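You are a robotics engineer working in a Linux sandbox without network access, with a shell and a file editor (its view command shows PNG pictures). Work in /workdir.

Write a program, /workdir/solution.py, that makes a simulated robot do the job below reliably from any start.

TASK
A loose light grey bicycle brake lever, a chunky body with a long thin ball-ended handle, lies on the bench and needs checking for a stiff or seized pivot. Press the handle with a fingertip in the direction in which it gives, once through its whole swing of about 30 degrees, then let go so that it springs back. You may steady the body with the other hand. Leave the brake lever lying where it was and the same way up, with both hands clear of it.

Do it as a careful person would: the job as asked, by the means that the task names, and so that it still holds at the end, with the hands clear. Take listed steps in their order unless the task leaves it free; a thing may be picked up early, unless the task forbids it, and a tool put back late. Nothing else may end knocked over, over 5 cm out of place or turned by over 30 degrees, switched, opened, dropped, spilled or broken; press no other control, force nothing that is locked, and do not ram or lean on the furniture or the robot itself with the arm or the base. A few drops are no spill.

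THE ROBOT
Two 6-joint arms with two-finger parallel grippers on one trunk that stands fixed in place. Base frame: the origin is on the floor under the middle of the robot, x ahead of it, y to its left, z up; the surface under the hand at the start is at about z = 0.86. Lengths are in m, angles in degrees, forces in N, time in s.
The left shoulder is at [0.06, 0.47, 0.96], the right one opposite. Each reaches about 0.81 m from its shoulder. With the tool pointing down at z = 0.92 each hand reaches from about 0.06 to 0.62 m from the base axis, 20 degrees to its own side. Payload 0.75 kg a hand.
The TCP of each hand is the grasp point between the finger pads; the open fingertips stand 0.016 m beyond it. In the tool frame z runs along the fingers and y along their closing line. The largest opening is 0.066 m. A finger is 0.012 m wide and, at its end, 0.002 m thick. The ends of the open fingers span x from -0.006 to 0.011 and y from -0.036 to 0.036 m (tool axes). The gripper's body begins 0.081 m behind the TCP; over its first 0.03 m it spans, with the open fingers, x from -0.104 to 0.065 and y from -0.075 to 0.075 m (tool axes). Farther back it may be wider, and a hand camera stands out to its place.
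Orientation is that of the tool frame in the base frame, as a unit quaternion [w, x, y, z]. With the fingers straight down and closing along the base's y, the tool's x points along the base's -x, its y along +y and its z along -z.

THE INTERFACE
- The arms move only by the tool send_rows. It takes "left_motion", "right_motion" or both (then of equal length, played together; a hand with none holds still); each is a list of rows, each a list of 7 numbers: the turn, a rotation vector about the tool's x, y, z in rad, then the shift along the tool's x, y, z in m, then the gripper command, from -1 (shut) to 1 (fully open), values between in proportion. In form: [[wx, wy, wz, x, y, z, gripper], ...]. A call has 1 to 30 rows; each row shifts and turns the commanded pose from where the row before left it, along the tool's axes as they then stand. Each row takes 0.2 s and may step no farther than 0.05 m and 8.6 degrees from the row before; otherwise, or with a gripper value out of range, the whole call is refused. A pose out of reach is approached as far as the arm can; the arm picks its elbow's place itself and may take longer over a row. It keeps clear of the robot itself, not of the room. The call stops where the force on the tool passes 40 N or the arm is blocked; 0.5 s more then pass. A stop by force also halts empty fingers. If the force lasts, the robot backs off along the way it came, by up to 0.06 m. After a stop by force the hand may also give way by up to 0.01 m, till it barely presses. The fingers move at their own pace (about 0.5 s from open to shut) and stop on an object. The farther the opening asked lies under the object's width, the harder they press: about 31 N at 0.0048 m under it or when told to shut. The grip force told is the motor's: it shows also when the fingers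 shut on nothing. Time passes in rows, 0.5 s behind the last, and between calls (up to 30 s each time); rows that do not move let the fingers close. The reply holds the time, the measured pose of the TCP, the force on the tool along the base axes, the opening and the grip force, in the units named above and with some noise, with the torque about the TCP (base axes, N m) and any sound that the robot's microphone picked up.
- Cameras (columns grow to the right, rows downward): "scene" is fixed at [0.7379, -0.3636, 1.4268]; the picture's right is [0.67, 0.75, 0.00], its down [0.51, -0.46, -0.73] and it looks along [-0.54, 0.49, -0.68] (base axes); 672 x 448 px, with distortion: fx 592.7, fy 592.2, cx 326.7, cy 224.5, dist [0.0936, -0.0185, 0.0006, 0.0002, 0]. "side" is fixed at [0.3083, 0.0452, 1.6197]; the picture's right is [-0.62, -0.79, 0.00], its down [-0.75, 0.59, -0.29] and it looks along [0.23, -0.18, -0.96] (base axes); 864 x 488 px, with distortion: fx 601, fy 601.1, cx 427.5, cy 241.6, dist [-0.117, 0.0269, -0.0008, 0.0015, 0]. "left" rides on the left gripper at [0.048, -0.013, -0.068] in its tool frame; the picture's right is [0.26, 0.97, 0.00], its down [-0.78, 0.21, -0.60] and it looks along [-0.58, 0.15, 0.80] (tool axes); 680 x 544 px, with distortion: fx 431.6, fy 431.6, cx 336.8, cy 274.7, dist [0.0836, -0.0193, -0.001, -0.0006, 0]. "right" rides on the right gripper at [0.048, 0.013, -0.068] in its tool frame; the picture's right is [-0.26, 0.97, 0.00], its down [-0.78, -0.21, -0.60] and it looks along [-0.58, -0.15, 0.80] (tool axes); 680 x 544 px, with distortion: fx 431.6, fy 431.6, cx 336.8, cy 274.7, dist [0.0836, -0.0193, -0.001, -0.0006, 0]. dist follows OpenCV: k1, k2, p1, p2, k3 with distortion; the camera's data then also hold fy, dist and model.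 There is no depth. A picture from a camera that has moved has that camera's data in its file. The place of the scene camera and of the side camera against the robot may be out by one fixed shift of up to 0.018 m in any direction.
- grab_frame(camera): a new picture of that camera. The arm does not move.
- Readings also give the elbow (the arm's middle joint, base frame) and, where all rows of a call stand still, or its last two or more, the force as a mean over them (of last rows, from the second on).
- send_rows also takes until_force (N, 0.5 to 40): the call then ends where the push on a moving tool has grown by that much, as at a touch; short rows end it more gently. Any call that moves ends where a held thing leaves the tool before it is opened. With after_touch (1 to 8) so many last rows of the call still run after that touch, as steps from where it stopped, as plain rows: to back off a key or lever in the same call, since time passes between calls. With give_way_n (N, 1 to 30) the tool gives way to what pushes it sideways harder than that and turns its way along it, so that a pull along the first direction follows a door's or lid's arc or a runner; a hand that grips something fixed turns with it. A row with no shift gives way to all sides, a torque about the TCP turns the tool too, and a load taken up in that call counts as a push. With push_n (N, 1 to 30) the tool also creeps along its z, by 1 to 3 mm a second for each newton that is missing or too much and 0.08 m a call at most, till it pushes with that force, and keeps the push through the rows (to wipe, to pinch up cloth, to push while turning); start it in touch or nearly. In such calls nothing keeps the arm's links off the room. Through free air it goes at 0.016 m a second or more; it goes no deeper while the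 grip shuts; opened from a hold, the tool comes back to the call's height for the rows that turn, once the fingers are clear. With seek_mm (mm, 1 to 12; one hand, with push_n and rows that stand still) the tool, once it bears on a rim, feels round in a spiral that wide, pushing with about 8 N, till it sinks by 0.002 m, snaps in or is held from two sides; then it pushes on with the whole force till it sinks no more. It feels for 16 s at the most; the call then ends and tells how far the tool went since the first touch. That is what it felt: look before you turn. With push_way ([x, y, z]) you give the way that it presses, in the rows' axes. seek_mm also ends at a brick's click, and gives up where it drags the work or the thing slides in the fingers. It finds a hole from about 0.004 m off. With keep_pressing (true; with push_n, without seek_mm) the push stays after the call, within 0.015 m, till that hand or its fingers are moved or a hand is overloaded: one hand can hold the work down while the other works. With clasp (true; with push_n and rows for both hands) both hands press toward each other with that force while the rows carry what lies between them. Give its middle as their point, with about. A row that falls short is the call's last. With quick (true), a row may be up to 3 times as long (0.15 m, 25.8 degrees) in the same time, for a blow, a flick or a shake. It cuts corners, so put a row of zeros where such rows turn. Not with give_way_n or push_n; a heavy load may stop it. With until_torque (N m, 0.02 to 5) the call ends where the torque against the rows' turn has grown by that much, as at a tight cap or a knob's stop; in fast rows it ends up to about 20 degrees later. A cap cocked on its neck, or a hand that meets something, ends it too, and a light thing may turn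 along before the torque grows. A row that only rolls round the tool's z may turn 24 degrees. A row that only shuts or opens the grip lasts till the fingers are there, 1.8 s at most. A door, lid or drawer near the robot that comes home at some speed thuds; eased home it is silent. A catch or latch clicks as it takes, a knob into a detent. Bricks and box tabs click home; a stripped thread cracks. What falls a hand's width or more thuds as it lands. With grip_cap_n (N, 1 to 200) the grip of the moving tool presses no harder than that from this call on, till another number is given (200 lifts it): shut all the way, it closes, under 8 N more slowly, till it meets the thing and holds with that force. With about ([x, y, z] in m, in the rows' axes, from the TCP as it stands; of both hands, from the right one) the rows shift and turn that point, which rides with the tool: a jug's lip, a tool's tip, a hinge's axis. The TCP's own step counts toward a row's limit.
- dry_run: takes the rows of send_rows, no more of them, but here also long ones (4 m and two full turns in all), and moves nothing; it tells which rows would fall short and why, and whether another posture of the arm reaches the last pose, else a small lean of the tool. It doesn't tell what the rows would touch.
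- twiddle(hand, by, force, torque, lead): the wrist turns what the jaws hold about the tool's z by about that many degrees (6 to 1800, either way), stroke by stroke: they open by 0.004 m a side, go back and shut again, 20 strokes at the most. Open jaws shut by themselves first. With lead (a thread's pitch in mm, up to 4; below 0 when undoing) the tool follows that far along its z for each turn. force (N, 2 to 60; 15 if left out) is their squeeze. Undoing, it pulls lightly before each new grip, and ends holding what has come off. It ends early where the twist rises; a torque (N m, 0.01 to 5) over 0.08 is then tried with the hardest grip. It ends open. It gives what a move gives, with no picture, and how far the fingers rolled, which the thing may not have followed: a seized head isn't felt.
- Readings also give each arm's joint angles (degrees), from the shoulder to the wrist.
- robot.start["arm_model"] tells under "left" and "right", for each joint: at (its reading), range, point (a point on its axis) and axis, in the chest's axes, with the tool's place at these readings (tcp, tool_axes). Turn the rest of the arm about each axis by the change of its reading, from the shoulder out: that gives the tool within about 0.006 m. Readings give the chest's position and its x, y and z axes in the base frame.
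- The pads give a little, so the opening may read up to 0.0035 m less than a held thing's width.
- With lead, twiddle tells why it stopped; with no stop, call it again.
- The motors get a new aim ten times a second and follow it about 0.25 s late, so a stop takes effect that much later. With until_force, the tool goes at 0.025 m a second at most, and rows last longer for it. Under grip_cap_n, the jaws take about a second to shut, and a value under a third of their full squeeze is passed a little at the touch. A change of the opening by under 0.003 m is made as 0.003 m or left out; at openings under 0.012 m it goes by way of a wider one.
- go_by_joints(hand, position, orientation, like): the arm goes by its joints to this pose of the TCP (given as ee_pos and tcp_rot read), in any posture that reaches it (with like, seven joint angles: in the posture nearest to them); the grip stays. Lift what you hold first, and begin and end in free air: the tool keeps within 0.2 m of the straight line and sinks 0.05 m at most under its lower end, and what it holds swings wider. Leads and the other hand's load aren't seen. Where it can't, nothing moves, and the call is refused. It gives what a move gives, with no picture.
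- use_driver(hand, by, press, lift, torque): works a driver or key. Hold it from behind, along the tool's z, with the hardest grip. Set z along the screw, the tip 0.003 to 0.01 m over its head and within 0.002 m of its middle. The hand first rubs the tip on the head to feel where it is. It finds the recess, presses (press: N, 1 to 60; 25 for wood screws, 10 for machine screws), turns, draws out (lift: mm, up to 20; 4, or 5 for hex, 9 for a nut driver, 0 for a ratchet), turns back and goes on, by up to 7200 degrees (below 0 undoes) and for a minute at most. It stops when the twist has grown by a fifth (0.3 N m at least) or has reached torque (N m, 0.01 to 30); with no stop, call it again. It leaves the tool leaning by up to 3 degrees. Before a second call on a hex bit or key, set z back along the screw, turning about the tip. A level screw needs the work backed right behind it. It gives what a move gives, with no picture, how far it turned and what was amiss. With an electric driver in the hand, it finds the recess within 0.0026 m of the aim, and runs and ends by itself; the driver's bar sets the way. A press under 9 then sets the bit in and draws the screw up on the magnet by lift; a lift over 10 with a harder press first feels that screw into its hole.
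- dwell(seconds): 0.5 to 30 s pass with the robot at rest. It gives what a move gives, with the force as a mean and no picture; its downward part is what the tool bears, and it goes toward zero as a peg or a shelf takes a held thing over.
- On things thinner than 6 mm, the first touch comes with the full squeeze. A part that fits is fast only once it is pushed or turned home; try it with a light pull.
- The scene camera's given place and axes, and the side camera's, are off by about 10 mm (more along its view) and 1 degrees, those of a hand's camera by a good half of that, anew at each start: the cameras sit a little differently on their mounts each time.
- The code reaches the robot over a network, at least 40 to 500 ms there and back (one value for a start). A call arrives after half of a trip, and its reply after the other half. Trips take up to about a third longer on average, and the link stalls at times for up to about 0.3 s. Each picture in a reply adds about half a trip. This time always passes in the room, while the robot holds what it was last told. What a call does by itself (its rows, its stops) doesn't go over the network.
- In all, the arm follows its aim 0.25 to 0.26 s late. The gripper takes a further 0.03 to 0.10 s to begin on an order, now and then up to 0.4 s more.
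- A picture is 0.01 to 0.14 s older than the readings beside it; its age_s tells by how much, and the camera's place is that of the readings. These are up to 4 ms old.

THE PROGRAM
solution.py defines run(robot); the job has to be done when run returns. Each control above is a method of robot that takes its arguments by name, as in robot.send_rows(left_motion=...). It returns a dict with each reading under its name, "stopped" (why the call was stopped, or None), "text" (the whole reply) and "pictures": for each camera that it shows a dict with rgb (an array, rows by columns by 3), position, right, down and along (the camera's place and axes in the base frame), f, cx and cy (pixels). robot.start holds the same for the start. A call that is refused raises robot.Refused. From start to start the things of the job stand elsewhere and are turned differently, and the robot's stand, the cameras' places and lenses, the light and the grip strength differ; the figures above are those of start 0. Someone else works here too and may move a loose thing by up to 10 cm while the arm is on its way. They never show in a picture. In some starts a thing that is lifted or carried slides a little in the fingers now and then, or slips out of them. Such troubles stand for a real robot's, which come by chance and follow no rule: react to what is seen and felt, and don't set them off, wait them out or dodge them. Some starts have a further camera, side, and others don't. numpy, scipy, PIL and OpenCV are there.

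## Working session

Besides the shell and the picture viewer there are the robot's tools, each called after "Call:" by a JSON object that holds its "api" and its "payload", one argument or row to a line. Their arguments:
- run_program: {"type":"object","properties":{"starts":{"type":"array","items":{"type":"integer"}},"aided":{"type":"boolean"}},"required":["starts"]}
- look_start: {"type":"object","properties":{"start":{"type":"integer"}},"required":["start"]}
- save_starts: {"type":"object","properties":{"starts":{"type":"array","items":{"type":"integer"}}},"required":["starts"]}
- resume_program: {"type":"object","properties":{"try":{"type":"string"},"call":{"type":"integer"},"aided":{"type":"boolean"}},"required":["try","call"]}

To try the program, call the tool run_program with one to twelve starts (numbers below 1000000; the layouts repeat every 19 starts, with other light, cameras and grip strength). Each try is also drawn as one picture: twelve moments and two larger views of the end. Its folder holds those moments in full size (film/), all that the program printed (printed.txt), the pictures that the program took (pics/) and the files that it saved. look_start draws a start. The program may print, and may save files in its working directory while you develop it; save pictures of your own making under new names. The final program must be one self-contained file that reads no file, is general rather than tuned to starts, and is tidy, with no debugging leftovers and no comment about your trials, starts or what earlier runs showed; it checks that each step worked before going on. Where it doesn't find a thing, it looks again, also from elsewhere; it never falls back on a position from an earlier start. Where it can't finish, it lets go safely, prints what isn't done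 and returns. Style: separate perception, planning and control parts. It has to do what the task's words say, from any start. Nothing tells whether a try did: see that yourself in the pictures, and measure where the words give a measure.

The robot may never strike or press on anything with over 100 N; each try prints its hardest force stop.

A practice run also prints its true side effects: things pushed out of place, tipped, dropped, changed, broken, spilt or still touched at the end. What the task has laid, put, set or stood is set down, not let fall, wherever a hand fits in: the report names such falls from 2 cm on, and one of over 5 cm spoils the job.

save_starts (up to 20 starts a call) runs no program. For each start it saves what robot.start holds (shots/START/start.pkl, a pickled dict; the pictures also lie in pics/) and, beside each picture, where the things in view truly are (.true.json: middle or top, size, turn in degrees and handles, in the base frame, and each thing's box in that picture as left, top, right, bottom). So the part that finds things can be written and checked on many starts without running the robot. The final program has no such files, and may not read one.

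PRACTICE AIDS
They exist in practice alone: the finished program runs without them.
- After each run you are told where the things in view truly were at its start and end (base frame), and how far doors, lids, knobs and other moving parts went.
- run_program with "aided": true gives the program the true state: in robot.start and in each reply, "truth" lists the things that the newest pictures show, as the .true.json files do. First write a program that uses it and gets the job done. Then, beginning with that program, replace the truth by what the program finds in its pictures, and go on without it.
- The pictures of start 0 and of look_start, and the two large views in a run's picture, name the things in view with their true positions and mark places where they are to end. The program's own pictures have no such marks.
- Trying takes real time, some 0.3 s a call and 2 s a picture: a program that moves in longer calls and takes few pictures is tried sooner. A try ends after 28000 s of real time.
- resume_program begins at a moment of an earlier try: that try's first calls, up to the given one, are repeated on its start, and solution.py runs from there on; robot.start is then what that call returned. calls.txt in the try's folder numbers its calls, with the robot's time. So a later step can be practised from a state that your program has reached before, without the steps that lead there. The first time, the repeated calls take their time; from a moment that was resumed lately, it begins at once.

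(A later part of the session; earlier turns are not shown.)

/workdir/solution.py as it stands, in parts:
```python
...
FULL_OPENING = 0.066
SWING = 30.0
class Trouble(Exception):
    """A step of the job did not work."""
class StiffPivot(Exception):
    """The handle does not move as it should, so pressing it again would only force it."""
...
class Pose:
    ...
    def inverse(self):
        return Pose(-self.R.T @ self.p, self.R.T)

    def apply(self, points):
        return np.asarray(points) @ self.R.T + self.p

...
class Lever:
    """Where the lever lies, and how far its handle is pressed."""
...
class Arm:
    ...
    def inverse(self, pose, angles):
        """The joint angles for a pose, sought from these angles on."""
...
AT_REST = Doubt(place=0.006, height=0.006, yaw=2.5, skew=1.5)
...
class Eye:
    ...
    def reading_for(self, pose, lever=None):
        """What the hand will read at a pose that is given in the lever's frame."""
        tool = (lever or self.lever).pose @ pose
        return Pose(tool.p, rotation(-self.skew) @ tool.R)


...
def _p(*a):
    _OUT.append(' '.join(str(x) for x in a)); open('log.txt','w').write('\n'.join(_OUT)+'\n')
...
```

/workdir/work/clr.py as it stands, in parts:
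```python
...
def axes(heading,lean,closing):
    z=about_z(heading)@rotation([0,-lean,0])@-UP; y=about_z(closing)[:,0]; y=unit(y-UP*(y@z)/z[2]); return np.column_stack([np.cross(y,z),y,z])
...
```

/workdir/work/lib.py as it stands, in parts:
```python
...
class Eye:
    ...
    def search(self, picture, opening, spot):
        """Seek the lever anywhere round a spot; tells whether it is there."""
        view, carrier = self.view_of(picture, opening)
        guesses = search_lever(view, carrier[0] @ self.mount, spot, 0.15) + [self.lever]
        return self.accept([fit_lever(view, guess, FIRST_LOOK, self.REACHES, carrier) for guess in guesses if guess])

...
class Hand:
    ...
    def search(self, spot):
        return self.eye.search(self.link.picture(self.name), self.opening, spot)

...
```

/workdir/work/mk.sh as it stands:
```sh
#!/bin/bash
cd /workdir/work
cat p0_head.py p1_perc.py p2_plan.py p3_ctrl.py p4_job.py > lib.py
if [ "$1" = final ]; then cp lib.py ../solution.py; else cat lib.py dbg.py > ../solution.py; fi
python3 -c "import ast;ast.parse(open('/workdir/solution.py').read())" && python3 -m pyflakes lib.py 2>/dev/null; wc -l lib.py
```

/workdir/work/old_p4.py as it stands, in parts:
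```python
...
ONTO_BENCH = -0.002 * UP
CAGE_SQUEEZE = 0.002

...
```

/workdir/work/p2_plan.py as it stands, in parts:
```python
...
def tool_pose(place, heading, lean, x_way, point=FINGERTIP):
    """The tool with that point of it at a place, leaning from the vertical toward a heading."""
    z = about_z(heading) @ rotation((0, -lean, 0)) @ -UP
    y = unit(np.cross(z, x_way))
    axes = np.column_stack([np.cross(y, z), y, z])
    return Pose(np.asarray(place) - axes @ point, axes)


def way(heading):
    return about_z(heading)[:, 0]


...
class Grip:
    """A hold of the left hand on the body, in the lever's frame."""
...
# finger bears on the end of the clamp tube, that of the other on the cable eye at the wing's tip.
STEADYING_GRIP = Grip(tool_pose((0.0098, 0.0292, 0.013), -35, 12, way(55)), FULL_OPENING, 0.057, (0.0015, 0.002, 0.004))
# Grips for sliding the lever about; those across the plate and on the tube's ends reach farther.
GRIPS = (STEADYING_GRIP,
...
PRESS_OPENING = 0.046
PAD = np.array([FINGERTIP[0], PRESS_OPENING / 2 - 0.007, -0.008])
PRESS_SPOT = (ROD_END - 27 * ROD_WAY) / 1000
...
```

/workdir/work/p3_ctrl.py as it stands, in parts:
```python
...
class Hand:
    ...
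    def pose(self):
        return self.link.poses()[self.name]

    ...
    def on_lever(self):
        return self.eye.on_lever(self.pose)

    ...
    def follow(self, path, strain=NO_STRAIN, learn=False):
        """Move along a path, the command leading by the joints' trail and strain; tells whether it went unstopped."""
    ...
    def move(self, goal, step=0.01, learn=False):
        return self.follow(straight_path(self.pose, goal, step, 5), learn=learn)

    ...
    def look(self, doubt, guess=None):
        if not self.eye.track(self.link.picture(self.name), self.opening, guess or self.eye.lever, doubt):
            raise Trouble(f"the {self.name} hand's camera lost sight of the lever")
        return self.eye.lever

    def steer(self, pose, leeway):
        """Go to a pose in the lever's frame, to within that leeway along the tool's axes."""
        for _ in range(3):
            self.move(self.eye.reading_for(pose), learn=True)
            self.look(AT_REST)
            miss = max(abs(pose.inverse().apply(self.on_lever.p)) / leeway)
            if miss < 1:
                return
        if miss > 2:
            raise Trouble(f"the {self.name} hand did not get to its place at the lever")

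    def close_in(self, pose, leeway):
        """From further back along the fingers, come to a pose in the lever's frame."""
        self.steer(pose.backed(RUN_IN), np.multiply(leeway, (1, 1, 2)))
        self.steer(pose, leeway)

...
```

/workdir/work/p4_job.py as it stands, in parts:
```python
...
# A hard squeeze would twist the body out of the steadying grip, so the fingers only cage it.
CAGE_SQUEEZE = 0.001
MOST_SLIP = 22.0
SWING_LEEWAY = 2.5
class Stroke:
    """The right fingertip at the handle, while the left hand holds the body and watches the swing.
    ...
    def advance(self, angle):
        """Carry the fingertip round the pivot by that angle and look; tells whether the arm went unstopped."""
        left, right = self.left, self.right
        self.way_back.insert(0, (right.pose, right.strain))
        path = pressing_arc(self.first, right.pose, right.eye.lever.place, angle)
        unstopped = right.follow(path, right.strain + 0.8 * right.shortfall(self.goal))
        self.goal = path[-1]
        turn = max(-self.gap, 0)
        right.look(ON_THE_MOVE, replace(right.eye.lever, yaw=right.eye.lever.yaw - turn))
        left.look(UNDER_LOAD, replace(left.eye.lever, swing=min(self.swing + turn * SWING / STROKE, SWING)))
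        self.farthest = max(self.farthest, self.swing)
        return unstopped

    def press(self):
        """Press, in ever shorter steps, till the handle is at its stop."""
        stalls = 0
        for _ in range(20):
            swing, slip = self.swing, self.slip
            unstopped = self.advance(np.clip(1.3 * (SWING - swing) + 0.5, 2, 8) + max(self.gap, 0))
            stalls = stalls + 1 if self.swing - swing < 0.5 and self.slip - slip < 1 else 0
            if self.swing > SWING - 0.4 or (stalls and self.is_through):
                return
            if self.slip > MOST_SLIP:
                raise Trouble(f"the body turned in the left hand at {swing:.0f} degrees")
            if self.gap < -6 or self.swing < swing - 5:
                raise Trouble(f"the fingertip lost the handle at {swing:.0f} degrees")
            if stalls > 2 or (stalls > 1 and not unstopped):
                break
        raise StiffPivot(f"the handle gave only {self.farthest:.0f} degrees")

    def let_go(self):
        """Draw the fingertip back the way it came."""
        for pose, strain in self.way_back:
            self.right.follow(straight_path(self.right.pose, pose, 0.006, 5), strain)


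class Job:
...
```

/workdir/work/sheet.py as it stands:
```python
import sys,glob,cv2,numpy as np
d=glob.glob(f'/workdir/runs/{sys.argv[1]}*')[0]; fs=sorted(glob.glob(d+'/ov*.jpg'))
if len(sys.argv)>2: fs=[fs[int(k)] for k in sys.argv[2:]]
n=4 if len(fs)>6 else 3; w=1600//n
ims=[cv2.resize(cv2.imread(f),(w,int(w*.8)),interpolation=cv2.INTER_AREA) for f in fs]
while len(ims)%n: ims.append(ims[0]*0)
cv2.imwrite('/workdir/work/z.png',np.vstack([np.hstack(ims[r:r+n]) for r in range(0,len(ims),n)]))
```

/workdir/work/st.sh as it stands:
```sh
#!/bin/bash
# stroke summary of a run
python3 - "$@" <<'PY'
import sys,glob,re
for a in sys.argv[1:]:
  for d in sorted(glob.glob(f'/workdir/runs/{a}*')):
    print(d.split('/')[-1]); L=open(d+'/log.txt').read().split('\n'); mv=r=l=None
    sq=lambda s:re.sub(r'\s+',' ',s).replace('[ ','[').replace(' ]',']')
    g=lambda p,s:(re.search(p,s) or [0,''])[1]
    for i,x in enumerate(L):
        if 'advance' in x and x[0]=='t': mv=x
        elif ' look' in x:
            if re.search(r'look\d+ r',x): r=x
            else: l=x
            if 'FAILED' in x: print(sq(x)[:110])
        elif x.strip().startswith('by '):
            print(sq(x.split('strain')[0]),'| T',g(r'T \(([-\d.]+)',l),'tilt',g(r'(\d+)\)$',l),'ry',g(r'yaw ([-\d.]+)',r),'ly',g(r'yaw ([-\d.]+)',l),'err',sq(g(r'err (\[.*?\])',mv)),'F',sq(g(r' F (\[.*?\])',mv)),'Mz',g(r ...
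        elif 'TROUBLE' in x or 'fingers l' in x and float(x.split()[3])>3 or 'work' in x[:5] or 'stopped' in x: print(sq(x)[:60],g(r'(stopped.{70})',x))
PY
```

```bash
cd /workdir/work && ./st.sh 021 | cut -c1-150 | sed -e 's/spot //' -e 's/ by //' ; grep -n FAILED /workdir/runs/021*/log.txt | cut -c1-150; grep -h -A1 'check_return' /workdir/runs/021*/log.txt | cut -c1-110; python3 sheet.py 021_start11 12 13 15 17 23 27
```

```text
021_start11
work [-60. 40. 0.] -30.0 
 fingers l 37.4 27.7  
 fingers l 56.0 27.9  
 fingers l 56.3 6.2  
13.5 gap 1.9 swing 0.5 slip -1.7 [4.9 12.1 -8.5]  | T -0.0 tilt 7 ry -35.3 ly -31.4 err [3. 1.2 -1.3] F [23. 12. -4.] Mz -0.39 w 0.0565  
 look22 l FAILED x1 [425. 9.5 871.7] yaw -33.6 sw 8.7 skew [-6.3 2.2] q 0.34 0.65 n192 mq 0.95 tip [1.8 22.2 1
9.9 gap 1.2 swing 5.7 slip -0.4 [5.5 13.4 -7.8]  | T 4.1 tilt 6 ry -41.5 ly -33.5 err [1.5 -0.7 0.4] F [23. 12. -5.] Mz -0.61 w 0.0571  
9.2 gap 0.8 swing 9.9 slip 0.9 [5.4 14.3 -7.7]  | T 9.1 tilt 4 ry -48.4 ly -35.3 err [1.1 0.1 1.8] F [22. 10. -6.] Mz -0.73 w 0.058  
8.8 gap 0.2 swing 14.2 slip 1.9 [5.7 15.5 -7.3]  | T 13.8 tilt 5 ry -54.7 ly -37.1 err [1.3 -2.7 1.8] F [23. 11. -6.] Mz -0.87 w 0.0583  
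8.2 gap 0.1 swing 16.7 slip 3.5 [5.8 15.7 -7.3]  | T 16.6 tilt 4 ry -60.1 ly -39.4 err [3. -1.4 1.9] F [20. 8. -8.] Mz -1.04 w 0.0597  
8.1 gap -0.1 swing 20.5 slip 4.4 [6.2 16.3 -6.9]  | T 20.6 tilt 4 ry -65.7 ly -40.9 err [3.6 -1.6 0.2] F [23. 7. -6.] Mz -1.19 w 0.06  
8.0 gap -0.3 swing 24.7 slip 5.5 [6.8 16.8 -6.8]  | T 24.7 tilt 3 ry -71.3 ly -42.5 err [1.5 -2. 1.2] F [21. 5. -7.] Mz -1.29 w 0.0609  
7.3 gap -0.5 swing 28.5 slip 6.2 [7. 17.3 -6.4]  | T 28.2 tilt 3 ry -76.0 ly -43.8 err [2.9 -2.6 0.4] F [25. 8. -6.] Mz -1.37 w 0.0615  
2.5 gap -0.6 swing 29.1 slip 6.9 [6.9 17.5 -6.3]  | T 29.0 tilt 3 ry -77.5 ly -44.6 err [0.9 -0.8 -0.] F [22. 7. -8.] Mz -1.48 w 0.0621 thud 
2.0 gap -0.6 swing 29.5 slip 7.6 [6.9 17.5 -6.3]  | T 29.4 tilt 2 ry -78.4 ly -45.3 err [1.4 -0.6 0.4] F [25. 7. -6.] Mz -1.44 w 0.0626  
t119 r let_go<press_handle err [-6.7 -4.1 2.4] 1.2 play [-0. stopped in row 3 (left hand): the held thing left the tool; the commanded pos
 fingers l 37.4 28.2  
021_start16
work [-70. 90. 0.] -42.0 
 fingers l 37.8 23.6  
 fingers l 57.3 23.4  
 fingers l 57.3 5.7  
14.9 gap 1.6 swing 4.5 slip -1.1 [8.9 12.3 -11.6]  | T 2.4 tilt 1 ry -47.1 ly -44.4 err [2.1 -1.9 -4.4] F [25. 16. -5.] Mz -0.51 w 0.0577  
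9.6 gap 1.1 swing 8.9 slip -0.3 [10.2 13.1 -10.5]  | T 7.5 tilt 1 ry -53.5 ly -46.0 err [2.1 -2.2 -2.3] F [24. 16. -5.] Mz -0.66 w 0.058  
9.1 gap 0.6 swing 13.8 slip 0.1 [10.2 14.2 -10.2]  | T 12.6 tilt 1 ry -59.7 ly -47.4 err [2.1 -0.6 0.7] F [23. 16. -6.] Mz -0.78 w 0.0583  
8.6 gap 0.4 swing 17.1 slip 1.0 [10.9 14.7 -10.2]  | T 16.4 tilt 1 ry -64.6 ly -49.0 err [2.7 -1.4 0.6] F [22. 15. -6.] Mz -0.99 w 0.0586  
8.4 gap -0.1 swing 20.4 slip 1.6 [11. 15.7 -9.6]  | T 20.7 tilt 0 ry -69.9 ly -49.8 err [3.8 -2.5 0.4] F [24. 14. -6.] Mz -1.06 w 0.0589  
8.0 gap -0.1 swing 24.1 slip 2.6 [11.9 15.9 -9.1]  | T 24.0 tilt 1 ry -74.7 ly -51.5 err [3.5 -3. 1.4] F [22. 14. -6.] Mz -1.23 w 0.0595  
8.0 gap -0.3 swing 28.2 slip 3.2 [12.6 16.4 -8.2]  | T 28.0 tilt 1 ry -79.8 ly -52.7 err [3.6 -2.6 1.4] F [24. 12. -6.] Mz -1.34 w 0.0598  
2.8 gap -0.5 swing 29.6 slip 3.5 [13.3 17. -8.]  | T 29.2 tilt 1 ry -81.4 ly -53.2 err [1.4 -1. 1.] F [25. 13. -4.] Mz -1.32 w 0.0601 thud 
 fingers l 58.3 24.1  
 fingers l 37.8 23.3  
021_start2
work [-50. -10. 0.] -36.0 
 fingers l 55.1 27.2  
 fingers l 57.0 26.0  
 fingers l 57.3 4.8  
14.7 gap 2.1 swing 4.4 slip -1.0 [2.4 12.1 -9.7]  | T 1.9 tilt 1 ry -43.9 ly -34.5 err [3.4 -1.1 0.1] F [19. 11. -4.] Mz -0.5 w 0.0577  
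10.1 gap 1.2 swing 9.6 slip 0.1 [2.8 13.7 -9.1]  | T 7.0 tilt 1 ry -51.2 ly -36.4 err [2.7 -1.6 0.9] F [20. 11. -4.] Mz -0.7 w 0.0585  
9.2 gap 0.9 swing 13.5 slip 1.5 [3.4 14.3 -8.9]  | T 11.8 tilt 2 ry -57.9 ly -38.2 err [2.3 -2.3 1.6] F [21. 8. -4.] Mz -0.78 w 0.0588  
8.9 gap 0.5 swing 16.3 slip 2.5 [3.5 15. -8.7]  | T 15.7 tilt 2 ry -63.9 ly -40.3 err [3. -2.7 1.2] F [22. 8. -5.] Mz -1.07 w 0.0596  
8.5 gap 0.4 swing 21.1 slip 2.9 [3.9 15.2 -8.3]  | T 20.8 tilt 2 ry -70.2 ly -41.2 err [3.4 -2.6 0.9] F [23. 6. -4.] Mz -1.2 w 0.0596  
8.4 gap 0.2 swing 24.7 slip 4.4 [3.8 15.6 -8.]  | T 24.3 tilt 3 ry -75.7 ly -43.2 err [2.4 -2.2 2.3] F [22. 5. -2.] Mz -1.33 w 0.0607  
7.6 gap 0.0 swing 28.8 slip 5.0 [4.3 15.8 -8.2]  | T 28.5 tilt 3 ry -80.7 ly -44.1 err [3.3 -2.4 1.7] F [20. 1. -4.] Mz -1.45 w 0.0611  
2.0 gap -0.3 swing 30.1 slip 5.1 [5.3 16.5 -8.5]  | T 30.0 tilt 3 ry -82.3 ly -44.4 err [-0.2 -1. 0.9] F [22. 4. 0.] Mz -1.5 w 0.0611  
 fingers l 57.3 27.2  
021_start7
work [-20. 0. 0.] -24.0 
 fingers l 56.5 32.6  
 fingers l 56.9 7.9  
16.8 gap 1.5 swing 5.2 slip -0.8 [9.1 12.2 -10.3]  | T 3.0 tilt 2 ry -31.0 ly -28.2 err [0.3 -1.2 -1.] F [21. 18. -4.] Mz -0.52 w 0.0573  
9.5 gap 1.0 swing 9.3 slip 0.7 [10.2 13.4 -9.3]  | T 7.9 tilt 3 ry -37.8 ly -30.6 err [1.6 -0.7 0.8] F [20. 16. -4.] Mz -0.64 w 0.058  
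9.0 gap 0.7 swing 14.2 slip 1.1 [11.4 13.9 -8.4]  | T 13.3 tilt 3 ry -44.2 ly -31.7 err [1.6 -1.6 1.2] F [19. 16. -5.] Mz -0.85 w 0.0583  
8.7 gap 0.4 swing 17.0 slip 2.3 [13. 14.7 -8.4]  | T 17.1 tilt 4 ry -50.1 ly -33.8 err [2.7 -0.7 1.4] F [18. 15. -4.] Mz -0.96 w 0.0592  
8.4 gap 0.2 swing 20.6 slip 2.2 [13.3 15.3 -7.9]  | T 21.4 tilt 4 ry -55.1 ly -34.6 err [2.6 -0.6 1.2] F [20. 17. -6.] Mz -1.09 w 0.0592  
8.2 gap 0.2 swing 25.6 slip 2.2 [14.2 15.6 -7.7]  | T 26.3 tilt 4 ry -60.4 ly -35.3 err [4. -1.6 1.8] F [22. 15. -5.] Mz -1.34 w 0.0592  
6.4 gap 0.1 swing 28.9 slip 2.4 [15.3 16.1 -7.2]  | T 29.9 tilt 4 ry -64.4 ly -36.1 err [3.5 -0.7 1.9] F [23. 15. -6.] Mz -1.44 w 0.0592 thud
2.1 gap 0.0 swing 28.1 slip 4.3 [15.9 16.3 -7.2]  | T 28.1 tilt 4 ry -64.7 ly -38.0 err [1.8 0.1 1.2] F [19. 12. -7.] Mz -1.4 w 0.0608  
3.0 gap 0.2 swing 29.9 slip 4.5 [16.4 16.3 -7.4]  | T 30.0 tilt 5 ry -66.8 ly -38.4 err [1.3 -1.1 0.3] F [23. 15. -5.] Mz -1.51 w 0.0607  
 fingers l 56.7 33.3  
021_start8
work [-80. 0. 0.] -48.0 
 fingers l 57.6 22.4  
 fingers l 56.2 21.8  
 fingers l 56.4 5.2  
15.5 gap 1.4 swing 3.5 slip -0.9 [4.6 13.3 -9.]  | T 1.2 tilt 6 ry -52.5 ly -47.2 err [3.4 -1.7 -1.2] F [20. 12. -3.] Mz -0.53 w 0.0574  
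9.4 gap 0.5 swing 7.6 slip 0.1 [5.9 14.7 -6.9]  | T 5.9 tilt 6 ry -58.9 ly -48.6 err [2.2 -4.1 -0.3] F [20. 12. -4.] Mz -0.59 w 0.0578  
8.5 gap 0.2 swing 10.8 slip 0.6 [6.3 15.3 -6.3]  | T 9.8 tilt 5 ry -64.3 ly -50.1 err [3.5 -1.1 0.2] F [20. 11. -4.] Mz -0.61 w 0.0583  
8.2 gap -0.3 swing 15.1 slip 1.6 [6.7 16.4 -6.1]  | T 14.2 tilt 5 ry -70.2 ly -51.7 err [2.8 -1. 1.6] F [20. 10. -5.] Mz -0.83 w 0.0588  
8.0 gap -0.8 swing 17.3 slip 2.3 [7.3 17.6 -5.6]  | T 17.9 tilt 5 ry -75.3 ly -53.1 err [3.8 -3.4 1.1] F [21. 10. -4.] Mz -1.08 w 0.0593  
8.0 gap -0.8 swing 20.8 slip 3.6 [7.4 17.6 -5.3]  | T 21.5 tilt 5 ry -80.8 ly -55.0 err [2.6 -2.1 0.3] F [20. 8. -5.] Mz -1.25 w 0.0602  
8.0 gap -1.2 swing 26.1 slip 3.4 [7.7 18.6 -5.]  | T 26.6 tilt 5 ry -86.6 ly -55.4 err [2.7 -3.1 -0.1] F [21. 8. -6.] Mz -1.34 w 0.0602  
5.5 gap -1.1 swing 30.7 slip 3.2 [7.9 18.6 -4.7]  | T 29.9 tilt 4 ry -90.5 ly -55.8 err [2.8 -2.1 -0.7] F [21. 7. -5.] Mz -1.42 w 0.0602 thud
 fingers l 55.2 21.7  
/workdir/runs/021_start11/log.txt:49:     look22 l FAILED x1 [425.    9.5 871.7] yaw -33.6 sw 8.7 skew [-6.3  2.2] q 0.34 0.65 n192 mq 0.95 tip [ 1.8 
t127 r travel<withdraw<find<check_return err [-1.9 -2.6  8. ] 1.6 play [-0.5  0.1  0.1  0.5  0.2 -0.2] wd 0.36
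   fingers l 65.8 0.0  
--
t135 l travel<find<check_return err [-1.3 -1.   3.4] 0.6 play [-0.   1.2 -0.1 -0.2  0.2  0.7] wd 0.491 F [  9.
     look40 l  x5 [417.8  10.  858.8] yaw -29.4 sw -0.0 skew [ 1.7 -1.7] q 0.97 0.98 n382 mq 0.95 tip [-15.2 -
--
t127 r travel<withdraw<find<check_return err [-0.9 -0.7  3.3] 0.8 play [ 0.1  1.1 -0.4  0.1  0.  -0. ] wd 0.37
   fingers l 66.0 0.0  
--
t134 l travel<find<check_return err [ 1.4 -0.3  2.4] 0.4 play [-0.2  1.4 -0.3  0.5  0.2 -0.2] wd 0.480 F [ 10.
     look34 l  x5 [451.1  60.9 860.1] yaw -43.5 sw 0.0 skew [1.8 3. ] q 0.89 0.94 n421 mq 0.98 tip [ -5.  -14.
--
t92 r travel<withdraw<find<check_return err [-0.2 -1.8  5.6] 1.1 play [-0.1  0.8 -0.3  0.6  0.3 -0. ] wd 0.371
   fingers l 65.9 0.0  
--
t99 l travel<find<check_return err [-1.6 -0.2  1.5] 0.3 play [-0.1  1.5 -0.3 -0.   0.5  0.4] wd 0.490 F [ 10. 
     look31 l  x5 [435.3  24.5 855.5] yaw -33.2 sw -0.0 skew [-0.6 -0.6] q 0.95 0.98 n380 mq 1.00 tip [-16.2 -
--
t88 r travel<withdraw<find<check_return err [-3.9 -1.7  2.9] 1.2 play [-0.2  1.  -0.2  0.9  0.2 -0.4] wd 0.366
   fingers l 66.0 0.0  
--
t96 l travel<find<check_return err [-0.7 -0.2  5.3] 0.7 play [ 0.1  1.2 -0.3 -0.3  0.5  0.3] wd 0.403 F [  6. 
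     look32 l  x5 [355.8  89.4 852.4] yaw -30.1 sw -0.0 skew [-0.2  1.1] q 0.91 1.00 n369 mq 0.97 tip [-14.6 -
--
t105 r travel<withdraw<find<check_return err [-0.2 -2.9  7.7] 1.8 play [-0.3  0.3 -0.4  0.8  0.5 -0.4] wd 0.37
   fingers l 65.8 0.1  
--
t112 l travel<find<check_return err [-1.  -2.4  4.1] 0.6 play [-0.1  1.8 -0.7  0.3  0.6 -0.4] wd 0.460 F [ 12.
     look36 l  x5 [453.2  91.4 853.8] yaw -47.0 sw -0.0 skew [ 1.2 -0.1] q 0.98 0.95 n392 mq 0.98 tip [ -4.7 -
```

View /workdir/work/z.png

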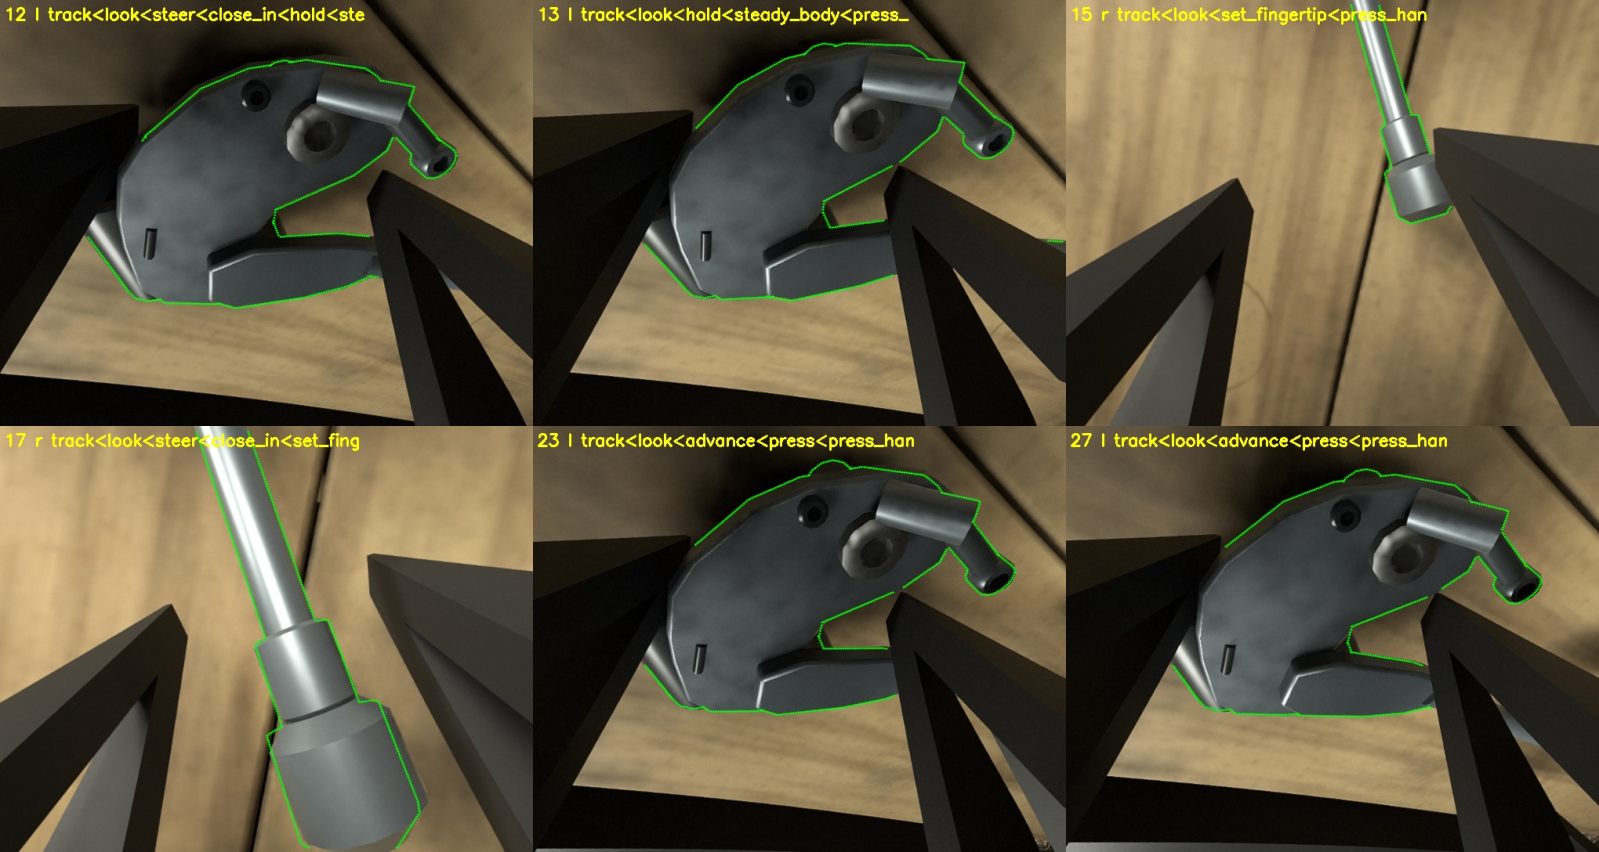

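```bash
cd /workdir/work && cat > hs.py <<'EOF'
import sys,glob,re
sq=lambda s:re.sub(r'\s+',' ',s).replace('[ ','[').replace(' ]',']')
g=lambda p,s:(re.search(p,s) or [0,''])[1]
for a in sys.argv[1:]:
  for d in sorted(glob.glob(f'/workdir/runs/{a}*')):
    L=open(d+'/log.txt').read().split('\n')
    k=next((i for i,x in enumerate(L) if 'advance' in x),None)
    if k is None: print(d,'no stroke'); continue
    f=[i for i in range(k) if 'fingers l' in L[i]]
    close=f[-2]
    lk=lambda i,s:next(L[j] for j in range(i,len(L) if s>0 else -1,s) if re.search(r'look\d+ l  ',L[j]))
    t=lambda x:sq(g(r'tip (\[.*?\])',x))+' c'+g(r' c ([-\d.]+)',x)+' t'+g(r'(\d+)\)$',x)
    by=[i for i,x in enumerate(L) if x.strip().startswith('by ') and float(x.split()[1])>0]
    w=max(float(g(r'\] (0\.0\d*)',x) or 0) for x in L if 'advance' in x)
    print(d.split('/')[-1],'pre',t(lk(close,-1)),'| shut',*L[close].split()[2:4],t(lk(close,1)),'| go',g(r'(\d+)\)$',lk(k,-1)),'| end',t(lk(by[-1],-1)),'slip',g(r'slip ([-\d.]+)',L[by[-1]]),'w %.1f'%(w*1e3),'n',len(by))
EOF
python3 hs.py 018 019 021
```

```text
018_start16 pre [11.3 29.4 12.6] c-34.8 t0 | shut 56.7 23.1 [9.2 29.3 12.4] c-37.2 t0 | go 0 | end [10. 28.4 11.1] c-31.9 t6 slip 2.1 w 58.9 n 8
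018_start2 pre [7.4 28.6 10.7] c-34.9 t0 | shut 57.0 26.9 [9. 28.2 10.6] c-36.2 t0 | go 3 | end [11.7 29.8 10.5] c-29.5 t5 slip 4.7 w 60.3 n 11
019_start11 pre [11.7 26.9 12.3] c-35.1 t0 | shut 56.3 28.0 [9. 27.8 11.6] c-37.0 t1 | go 1 | end [10.5 29.1 10.8] c-31.6 t3 slip 2.8 w 58.9 n 7
019_start14 pre [8.3 30.3 10.1] c-35.2 t0 | shut 56.4 32.5 [9.6 29. 10.1] c-36.4 t0 | go 0 | end [10.3 28.1 9.2] c-33.3 t6 slip 0.9 w 57.4 n 8
019_start15 pre [10.7 28.6 10.5] c-35.7 t0 | shut 56.2 33.5 [9.2 28.4 10.1] c-37.0 t1 | go 1 | end [9.4 28.2 9.9] c-33.1 t2 slip 1.1 w 58.1 n 9
019_start20 pre [9.9 29.7 11.5] c-35.6 t0 | shut 56.2 22.8 [9.1 29. 11.1] c-37.8 t0 | go 0 | end [12.9 27.7 7.8] c-30.3 t9 slip 2.8 w 58.8 n 10
019_start3 pre [9.7 27.8 12.3] c-35.0 t0 | shut 56.6 33.0 [8.5 28.2 12.3] c-35.9 t0 | go 5 | end [11.3 29.1 11.1] c-29.5 t7 slip 4.1 w 59.8 n 11
019_start5 pre [8.4 29.8 10.3] c-34.9 t0 | shut 56.3 31.8 [9.4 28.9 10.3] c-36.0 t0 | go 1 | end [10.5 28. 9.6] c-32.0 t7 slip 1.5 w 58.4 n 8
019_start7 pre [10.4 28.4 10.1] c-36.0 t0 | shut 56.3 32.7 [9.3 28.8 9.7] c-36.8 t0 | go 1 | end [9.8 26.2 9.3] c-31.4 t10 slip 0.9 w 58.2 n 9
019_start8 pre [9.6 30.8 11.5] c-35.8 t0 | shut 56.2 21.5 [9.5 29.3 11.7] c-38.7 t0 | go 0 | end [12.2 30.7 10.6] c-30.3 t1 slip 4.4 w 60.5 n 11
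021_start11 pre [10.6 30.1 19.2] c-34.9 t0 | shut 56.0 27.9 [6.9 28.5 18.] c-40.0 t2 | go 5 | end [9.7 30.9 19.6] c-27.2 t2 slip 7.6 w 62.6 n 10
021_start16 pre [9.3 29.4 14.7] c-35.0 t0 | shut 57.3 23.4 [8.4 28.9 14.3] c-36.6 t0 | go 0 | end [9.3 29.9 14.2] c-31.6 t1 slip 3.5 w 60.1 n 8
021_start2 pre [10.5 29. 14.1] c-34.8 t0 | shut 57.0 26.0 [8.6 28.7 13.6] c-37.5 t0 | go 0 | end [10.4 30.4 12.2] c-29.7 t3 slip 5.1 w 61.1 n 8
021_start7 pre [9.8 28.6 10.2] c-35.4 t0 | shut 56.5 32.6 [9. 28.7 9.9] c-36.5 t0 | go 1 | end [10.2 29.3 9.9] c-29.4 t5 slip 4.5 w 60.8 n 9
021_start8 pre [9.5 30.3 11.] c-34.8 t0 | shut 56.2 21.8 [9.4 28.6 11.] c-37.1 t1 | go 4 | end [10.7 29.6 10.4] c-30.8 t4 slip 3.2 w 60.2 n 8
```

```bash
cd /workdir/work && sed -e 's/  */ /g' -e 's/\[ /[/g' /workdir/runs/021_start11/log.txt | sed -n 17,34p | cut -c1-190; for d in /workdir/runs/021*; do grep -c 'l move<steer' $d/log.txt; done
```

```text
t37 l back_out<back_off<hold<steady_body err [2.5 -3.3 8.8] 1.3 play [-0.3 1.4 0.3 0.1 -0.1 -0.2] wd 0.439 F [0. -1. -8.] w 60.6 
t43 l move<hold<steady_body<press_handle err [4.1 -1.3 1.7] 0.8 play [-0.2 -0.5 0.3 0.3 -0.2 -0.6] wd 0.555 F [-16. 15. -4.] w 66.1 
 look6 l x1 [422. 16.1 862.5] yaw -31.6 sw 0.0 skew [2.5 -1.3] q 0.82 0.80 n338 mq 0.95 tip [4.2 39.6 81. ] c -33.5 T (-0.0, [0.43, 0.034, 0.882], -123.0, 0)
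t45 l move<steer<close_in<hold<steady_bo err [-1.3 0.7 -3.6] 0.8 play [-0.3 -0.5 -0.4 0.2 0.1 0.1] wd 0.549 F [3. -2. 6.] w 66.1 
 look7 l x1 [422.4 15.4 862.5] yaw -31.0 sw 0.0 skew [2.2 -1. ] q 0.80 0.95 n364 mq 0.95 tip [3.2 32.6 36.5] c -35.8 T (-0.0, [0.43, 0.034, 0.882], -123.0, 0)
t47 l move<steer<close_in<hold<steady_bo err [0. -4.9 3.5] 0.9 play [-0. 1.9 0.3 0.2 -0. -0.2] wd 0.551 F [3. -3. -5.] w 66.1 
 look8 l x1 [422.4 15.6 862.6] yaw -31.6 sw 0.0 skew [2.2 -1.4] q 0.73 0.89 n338 mq 0.95 tip [8. 28.1 44.1] c -35.0 T (-0.0, [0.43, 0.034, 0.882], -123.0, 0)
t49 l move<steer<close_in<hold<steady_bo err [0.5 -0.2 -0.4] 0.2 play [0.2 -0.4 -0.5 0. 0. 0.3] wd 0.551 F [-0. -1. 4.] w 66.1 
 look9 l x1 [422.5 15.3 862.7] yaw -30.8 sw 0.0 skew [2. -0.8] q 0.76 0.88 n337 mq 0.95 tip [5.8 33.2 39. ] c -35.5 T (-0.0, [0.43, 0.034, 0.882], -123.0, 0)
t51 l move<steer<close_in<hold<steady_bo err [0. 2.7 1. ] 0.3 play [-0.3 -0.8 -0. 0.4 0. -0.3] wd 0.547 F [1. -0. 5.] w 66.1 
 look10 l x1 [422.7 15.3 862.2] yaw -31.3 sw 0.0 skew [2. -1.3] q 0.74 0.87 n373 mq 0.95 tip [8.1 31.5 13. ] c -34.4 T (-0.0, [0.43, 0.034, 0.882], -123.0, 0)
t53 l move<steer<close_in<hold<steady_bo err [-1.1 -0.7 -2.1] 0.4 play [-0.2 -0.6 0.4 0.1 -0.1 0. ] wd 0.550 F [-15. 17. -1.] w 66.1 
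 look11 l x1 [422.9 15.4 862.6] yaw -31.3 sw 0.0 skew [1.8 -1.2] q 0.71 0.97 n379 mq 0.95 tip [9.7 27.9 10.4] c -35.3 T (-0.0, [0.43, 0.034, 0.882], -123.0, 0)
t54 l move<steer<close_in<hold<steady_bo err [0.4 -0.6 4.3] 0.6 play [-0. 1.5 0.4 0.1 -0.1 -0.3] wd 0.550 F [15. -16. -2.] w 66.1 
 look12 l x1 [422.6 14.1 861.8] yaw -31.8 sw 0.0 skew [1.2 -2.5] q 0.65 0.82 n331 mq 0.95 tip [10.6 30.1 19.2] c -34.9 T (-0.0, [0.43, 0.034, 0.882], -123.0, 0)
 fingers l 56.0 27.9 
 look13 l x1 [427.5 12.1 864.1] yaw -26.4 sw 0.0 skew [-0. -1.4] q 0.76 0.99 n361 mq 0.95 tip [6.9 28.5 18. ] c -40.0 T (-0.0, [0.434, 0.032, 0.884], -117.0, 2)
 fingers l 56.3 6.2 
10
10
7
7
13
```

```bash
cd /workdir/work && python3 - <<'EOF'
s=open('p3_ctrl.py').read()
a=s.index("    def steer"); b=s.index("    def close_in")
s=s[:a]+'''    def steer(self, pose, leeway):
        """Go to a pose in the lever's frame, to within about that leeway along the tool's axes."""
        for allowance in (1.0, 1.2, 1.4, 1.6, 1.8, 2.0):
            self.move(self.eye.reading_for(pose), learn=True)
            self.look(AT_REST)
            if max(abs(pose.inverse().apply(self.on_lever.p)) / leeway) < allowance:
                return
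        raise Trouble(f"the {self.name} hand did not get to its place at the lever")

'''+s[b:]
open('p3_ctrl.py','w').write(s)
s=open('p2_plan.py').read()
s=s.replace("STEADYING_GRIP = Grip(tool_pose((0.0098, 0.0292, 0.013), -35, 12, way(55)), FULL_OPENING, 0.057, (0.0015, 0.002, 0.004))",
"STEADYING_GRIP = Grip(tool_pose((0.0098, 0.0292, 0.012), -35, 12, way(55)),\n                      FULL_OPENING, 0.057, (0.0015, 0.002, 0.003))")
s=s.replace("PRESS_OPENING / 2 - 0.007, -0.008])","PRESS_OPENING / 2 - 0.007, -0.005])")
s=s.replace("# Grips for sliding the lever about; those across the plate and on the tube's ends reach farther.","# For sliding the lever there are also a grip across the plate and two on the tube's ends, which reach farther.")
open('p2_plan.py','w').write(s)
s=open('p4_job.py').read()
a=s.index("    def press(self)"); b=s.index("    def let_go")
s=s[:a]+'''    def press(self):
        """Press, in ever shorter steps, till the handle is at its stop."""
        stalls = 0
        while stalls < 3:
            reached = self.farthest
            self.advance(np.clip(2 * (SWING - self.swing), 3, 9) + max(self.gap, 0))
            stalls = stalls + 1 if self.farthest < reached + 0.5 else 0
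            if stalls and self.farthest > SWING - min(stalls, 2) * SWING_LEEWAY / 2:
                return
            if self.gap < -6 or self.swing < reached - 5:
                raise Trouble(f"the handle got away from the fingertip at {reached:.0f} degrees")
        if self.slip > MOST_SLIP:
            raise Trouble(f"the body turned in the left hand at {self.farthest:.0f} degrees")
        raise StiffPivot(f"the handle gave only {self.farthest:.0f} degrees")

'''+s[b:]
s=s.replace('''and look; tells whether the arm went unstopped."""''','''and look."""''').replace("        unstopped = right.follow(path, right.strain","        right.follow(path, right.strain").replace("        return unstopped\n","")
s=s.replace("CAGE_SQUEEZE = 0.001","CAGE_SQUEEZE = 0.002").replace("MOST_SLIP = 22.0","MOST_SLIP = 10.0")
open('p4_job.py','w').write(s)
EOF
./mk.sh
cat > inj.py <<'EOF'

# fault injection
_cnt={'find':0,'adv':0}
_find=Job.find
def _fi(s):
    l=_find(s); _cnt['find']+=1
    if _cnt['find']==1:
        s.left.eye.lever=l=Lever(l.place+(-0.03,0.07,0),l.yaw+10); _p('INJECT shift')
    return l
Job.find=_fi
_adv2=Stroke.advance
def _ad(s,angle):
    _adv2(s,angle); _cnt['adv']+=1
    if _cnt['adv']==3: raise Trouble('injected')
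Stroke.advance=_ad
EOF
cat inj.py >> ../solution.py
```

```text
1103 lib.py
```

Call:
{"api": "run_program", "payload": {
  "starts": [6,9],
  "aided": true
}}

```text
start 6: the program ran to its end; ended at 186 s after 139 calls; force stops 0; side effects: none; picture: runs/022_start6/film.png
truly, at the start (base frame, m): brake lever arm middle [0.549, -0.009, 0.903], turned to -0.0 degrees (shut 0.0, open 30.0); brake lever middle [0.48, 0.05, 0.882], turned -90.0 degrees; spanner middle [0.63, 0.22, 0.864], turned -96.0 degrees; scooter wheel middle [0.71, 0.0, 0.885], turned 180.0 degrees; hex key middle [0.71, 0.26, 0.862], turned -110.0 degrees; sanding block middle [0.64, -0.23, 0.875], turned -170.0 degrees; nut middle [0.69, 0.32, 0.864], turned -140.0 degrees; hub nut middle [0.77, 0.145, 0.944], turned 180.0 degrees
truly, at the end (base frame, m): brake lever arm middle [0.55, -0.008, 0.903], turned to -0.0 degrees (shut 0.0, open 30.0); brake lever middle [0.481, 0.051, 0.882], turned -90.0 degrees; short mudguard middle [0.44, -0.55, 0.886], turned -92.0 degrees; sanding block middle [0.64, -0.23, 0.875], turned -170.0 degrees; spanner middle [0.63, 0.22, 0.864], turned -96.0 degrees; cross screwdriver middle [0.61, 0.46, 0.875], turned -85.0 degrees; hex key middle [0.71, 0.26, 0.862], turned -110.0 degrees; nut middle [0.69, 0.32, 0.864], turned -140.0 degrees; nut middle [0.69, 0.355, 0.864], turned -160.0 degrees; nut middle [0.69, 0.39, 0.864], turned 180.0 degrees
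truly, parts that move: brake lever arm turns from 0 (shut) to 30 (open) degrees: -0 at the start, -0 to 30 on the way, -0 at the end; right bench drawer slides from 0 (shut) to 340 (open) mm: 0 at the start, 0 to 0 on the way, 0 at the end
trouble: the left hand's camera lost sight of the lever
trouble: injected
The handle gave 30 degrees.
The handle sprang back.
The lever lies where it was.

start 9: the program ran to its end; ended at 232 s after 159 calls; force stops 0; side effects: none; picture: runs/022_start9/film.png
truly, at the start (base frame, m): brake lever arm middle [0.599, 0.091, 0.903], turned to -0.0 degrees (shut 0.0, open 30.0); brake lever middle [0.53, 0.15, 0.882], turned -90.0 degrees
truly, at the end (base frame, m): brake lever arm middle [0.597, 0.089, 0.903], turned to -0.0 degrees (shut 0.0, open 30.0); short mudguard middle [0.49, -0.45, 0.886], turned -92.0 degrees; brake lever middle [0.528, 0.148, 0.882], turned -90.0 degrees; right bench drawer middle [0.574, -0.15, 0.723], slid to 0.0 (shut 0.0, open 0.34); sanding block middle [0.69, -0.13, 0.875], turned -170.0 degrees; spanner middle [0.68, 0.32, 0.864], turned -96.0 degrees
truly, parts that move: brake lever arm turns from 0 (shut) to 30 (open) degrees: -0 at the start, -0 to 29.2 on the way, -0 at the end; right bench drawer slides from 0 (shut) to 340 (open) mm: 0 at the start, 0 to 0 on the way, 0 at the end
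trouble: the left hand's camera lost sight of the lever
trouble: injected
The handle gave 29 degrees.
The handle sprang back.
The lever lies where it was.
```

```bash
cd /workdir/work && ./st.sh 022 | cut -c1-150 | sed -e 's/spot //' -e 's/ by //' -e 's/err \[[^]]*\]//'; python3 hs.py 022
```

```text
022_start6
work [-20. -30. 0.] -48.0 
 look1 l FAILED x1 [450.8 89.8 860.] yaw 12.6 sw -0.0 skew [-4. 0.] q 0.05 0.09 n32 mq 0.99 tip [12.8 35. 79.6
 look2 l FAILED x9 [448. 86.3 856.6] yaw 9.2 sw 0.0 skew [-4. 0.7] q 0.05 0.05 n20 mq 0.99 tip [13.7 38.7 83.]
TROUBLE the left hand's camera lost sight of the lever 
work [-60. 0. 0.] -30.0 
 fingers l 55.7 33.6  
 fingers l 56.4 32.2  
 fingers l 56.6 16.5  
 look21 l FAILED x1 [428.2 30.5 866.7] yaw -32.4 sw 4.7 skew [-4.4 1.2] q 0.29 0.65 n158 mq 0.99 tip [4.8 22.3
16.7 gap 1.3 swing 5.1 slip -2.2 [8.5 13.3 -11.4]  | T 3.9 tilt 1 ry -36.2 ly -32.6  F [22. 12. -4.] Mz -0.55 w 0.0566  
10.3 gap 0.9 swing 11.9 slip -1.8 [8.6 14.3 -10.8]  | T 10.8 tilt 1 ry -44.6 ly -34.0  F [19. 10. -7.] Mz -0.8 w 0.0569  
9.9 gap 0.1 swing 17.6 slip -0.6 [9.1 15.9 -10.3]  | T 16.2 tilt 2 ry -52.2 ly -36.0  F [22. 12. -5.] Mz -0.95 w 0.0571  
TROUBLE injected 
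 fingers l 56.6 32.7  
 fingers l 56.9 17.0  
 look39 l FAILED x1 [428.8 25.1 865.6] yaw -32.8 sw 5.3 skew [-5. 1.2] q 0.29 0.63 n156 mq 0.99 tip [4.5 22.1 
16.9 gap 1.2 swing 6.4 slip -1.7 [8.4 13.8 -12.9]  | T 4.2 tilt 1 ry -37.1 ly -32.9  F [23. 13. -5.] Mz -0.56 w 0.0569  
10.2 gap 0.7 swing 13.5 slip -1.2 [9. 14.7 -11.9]  | T 11.4 tilt 4 ry -45.7 ly -34.3  F [22. 12. -7.] Mz -0.81 w 0.0571  
9.7 gap 0.1 swing 18.2 slip -0.5 [8.8 16.1 -11.6]  | T 17.3 tilt 4 ry -53.2 ly -35.9  F [22. 11. -6.] Mz -1.03 w 0.0574  
9.1 gap -0.2 swing 20.8 slip 0.7 [9.2 16.7 -11.3]  | T 21.2 tilt 3 ry -59.1 ly -37.8  F [23. 10. -5.] Mz -1.16 w 0.0578  
9.0 gap -0.7 swing 24.4 slip 1.6 [9.3 17.8 -10.7]  | T 24.9 tilt 2 ry -64.6 ly -39.4  F [22. 8. -6.] Mz -1.39 w 0.0586  
9.0 gap -0.8 swing 29.7 slip 1.5 [9.7 17.9 -10.9]  | T 30.0 tilt 2 ry -70.4 ly -40.2  F [24. 8. -6.] Mz -1.52 w 0.0586 thud
3.0 gap -1.1 swing 29.5 slip 1.9 [9.8 18.6 -10.7]  | T 30.0 tilt 2 ry -71.5 ly -41.3  F [24. 8. -6.] Mz -1.65 w 0.0588  
 fingers l 57.1 33.1  
022_start9
work [-60. -90. 0.] -54.0 
 look1 l FAILED x1 [513.6 189.9 864.3] yaw 8.8 sw -0.0 skew [-5.7 1.7] q 0.02 0.09 n26 mq 0.96 tip [-1.4 34.6 
 look2 l FAILED x9 [494.1 187.6 855.3] yaw 4.3 sw 0.0 skew [-5.5 1.8] q 0.04 0.05 n19 mq 0.96 tip [15.5 35.2 8
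TROUBLE the left hand's camera lost sight of the lever 
work [-70. -50. 0.] -42.0 
 fingers l 56.2 28.9  
 fingers l 56.6 9.2  
16.8 gap 1.3 swing 4.7 slip -0.8 [8.2 13.2 -9.]  | T 3.2 tilt 1 ry -47.9 ly -48.7  F [24. 14. -4.] Mz -0.53 w 0.0566  
10.3 gap 0.5 swing 9.6 slip 0.4 [8.6 14.8 -8.6]  | T 8.4 tilt 0 ry -55.4 ly -50.9  F [24. 14. -5.] Mz -0.69 w 0.0578  
9.5 gap 0.2 swing 14.5 slip 1.2 [8.6 15.6 -8.]  | T 13.5 tilt 0 ry -62.0 ly -52.6  F [22. 13. -5.] Mz -0.94 w 0.0581  
TROUBLE injected 
 fingers l 55.5 29.3  
 fingers l 57.4 28.7  
 fingers l 57.8 10.4  
17.5 gap 1.0 swing 5.3 slip 0.4 [7.4 14.1 -10.8]  | T 3.7 tilt 0 ry -48.1 ly -48.2  F [25. 16. -3.] Mz -0.53 w 0.0581  
10.0 gap 0.3 swing 11.8 slip 0.4 [9.1 15.3 -9.5]  | T 10.1 tilt 0 ry -55.5 ly -49.0  F [25. 16. -5.] Mz -0.73 w 0.0581  
9.3 gap -0.0 swing 17.0 slip 0.9 [9.3 16. -8.8]  | T 15.3 tilt 1 ry -62.1 ly -50.5  F [25. 15. -5.] Mz -0.9 w 0.0585  
9.0 gap -0.4 swing 21.4 slip 1.9 [9.2 16.9 -8.3]  | T 20.0 tilt 1 ry -68.3 ly -52.0  F [25. 14. -5.] Mz -1.1 w 0.0593  
9.0 gap -0.9 swing 24.8 slip 2.7 [10.4 18. -7.9]  | T 24.7 tilt 1 ry -74.5 ly -53.7  F [26. 15. -6.] Mz -1.38 w 0.0597  
9.0 gap -0.9 swing 28.3 slip 3.7 [10.7 18. -7.9]  | T 28.5 tilt 1 ry -79.6 ly -55.3  F [26. 13. -7.] Mz -1.47 w 0.06 thud 
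3.3 gap -0.9 swing 28.8 slip 4.0 [10.6 18.2 -7.6]  | T 29.2 tilt 1 ry -80.7 ly -55.8  F [25. 11. -4.] Mz -1.49 w 0.0604  
 fingers l 56.6 29.0  
022_start6 pre [9.4 29.9 10.9] c-35.2 t0 | shut 56.4 32.2 [9.3 29.1 10.9] c-36.7 t0 | go 0 | end [9.6 30. 10.5] c-33.3 t2 slip 1.9 w 58.8 n 10
022_start9 pre [8.2 28.9 8.1] c-35.2 t0 | shut 56.2 28.9 [10.1 28.5 8.4] c-36.3 t0 | go 1 | end [10.4 30.2 13.3] c-31.1 t1 slip 4.0 w 60.4 n 10
```

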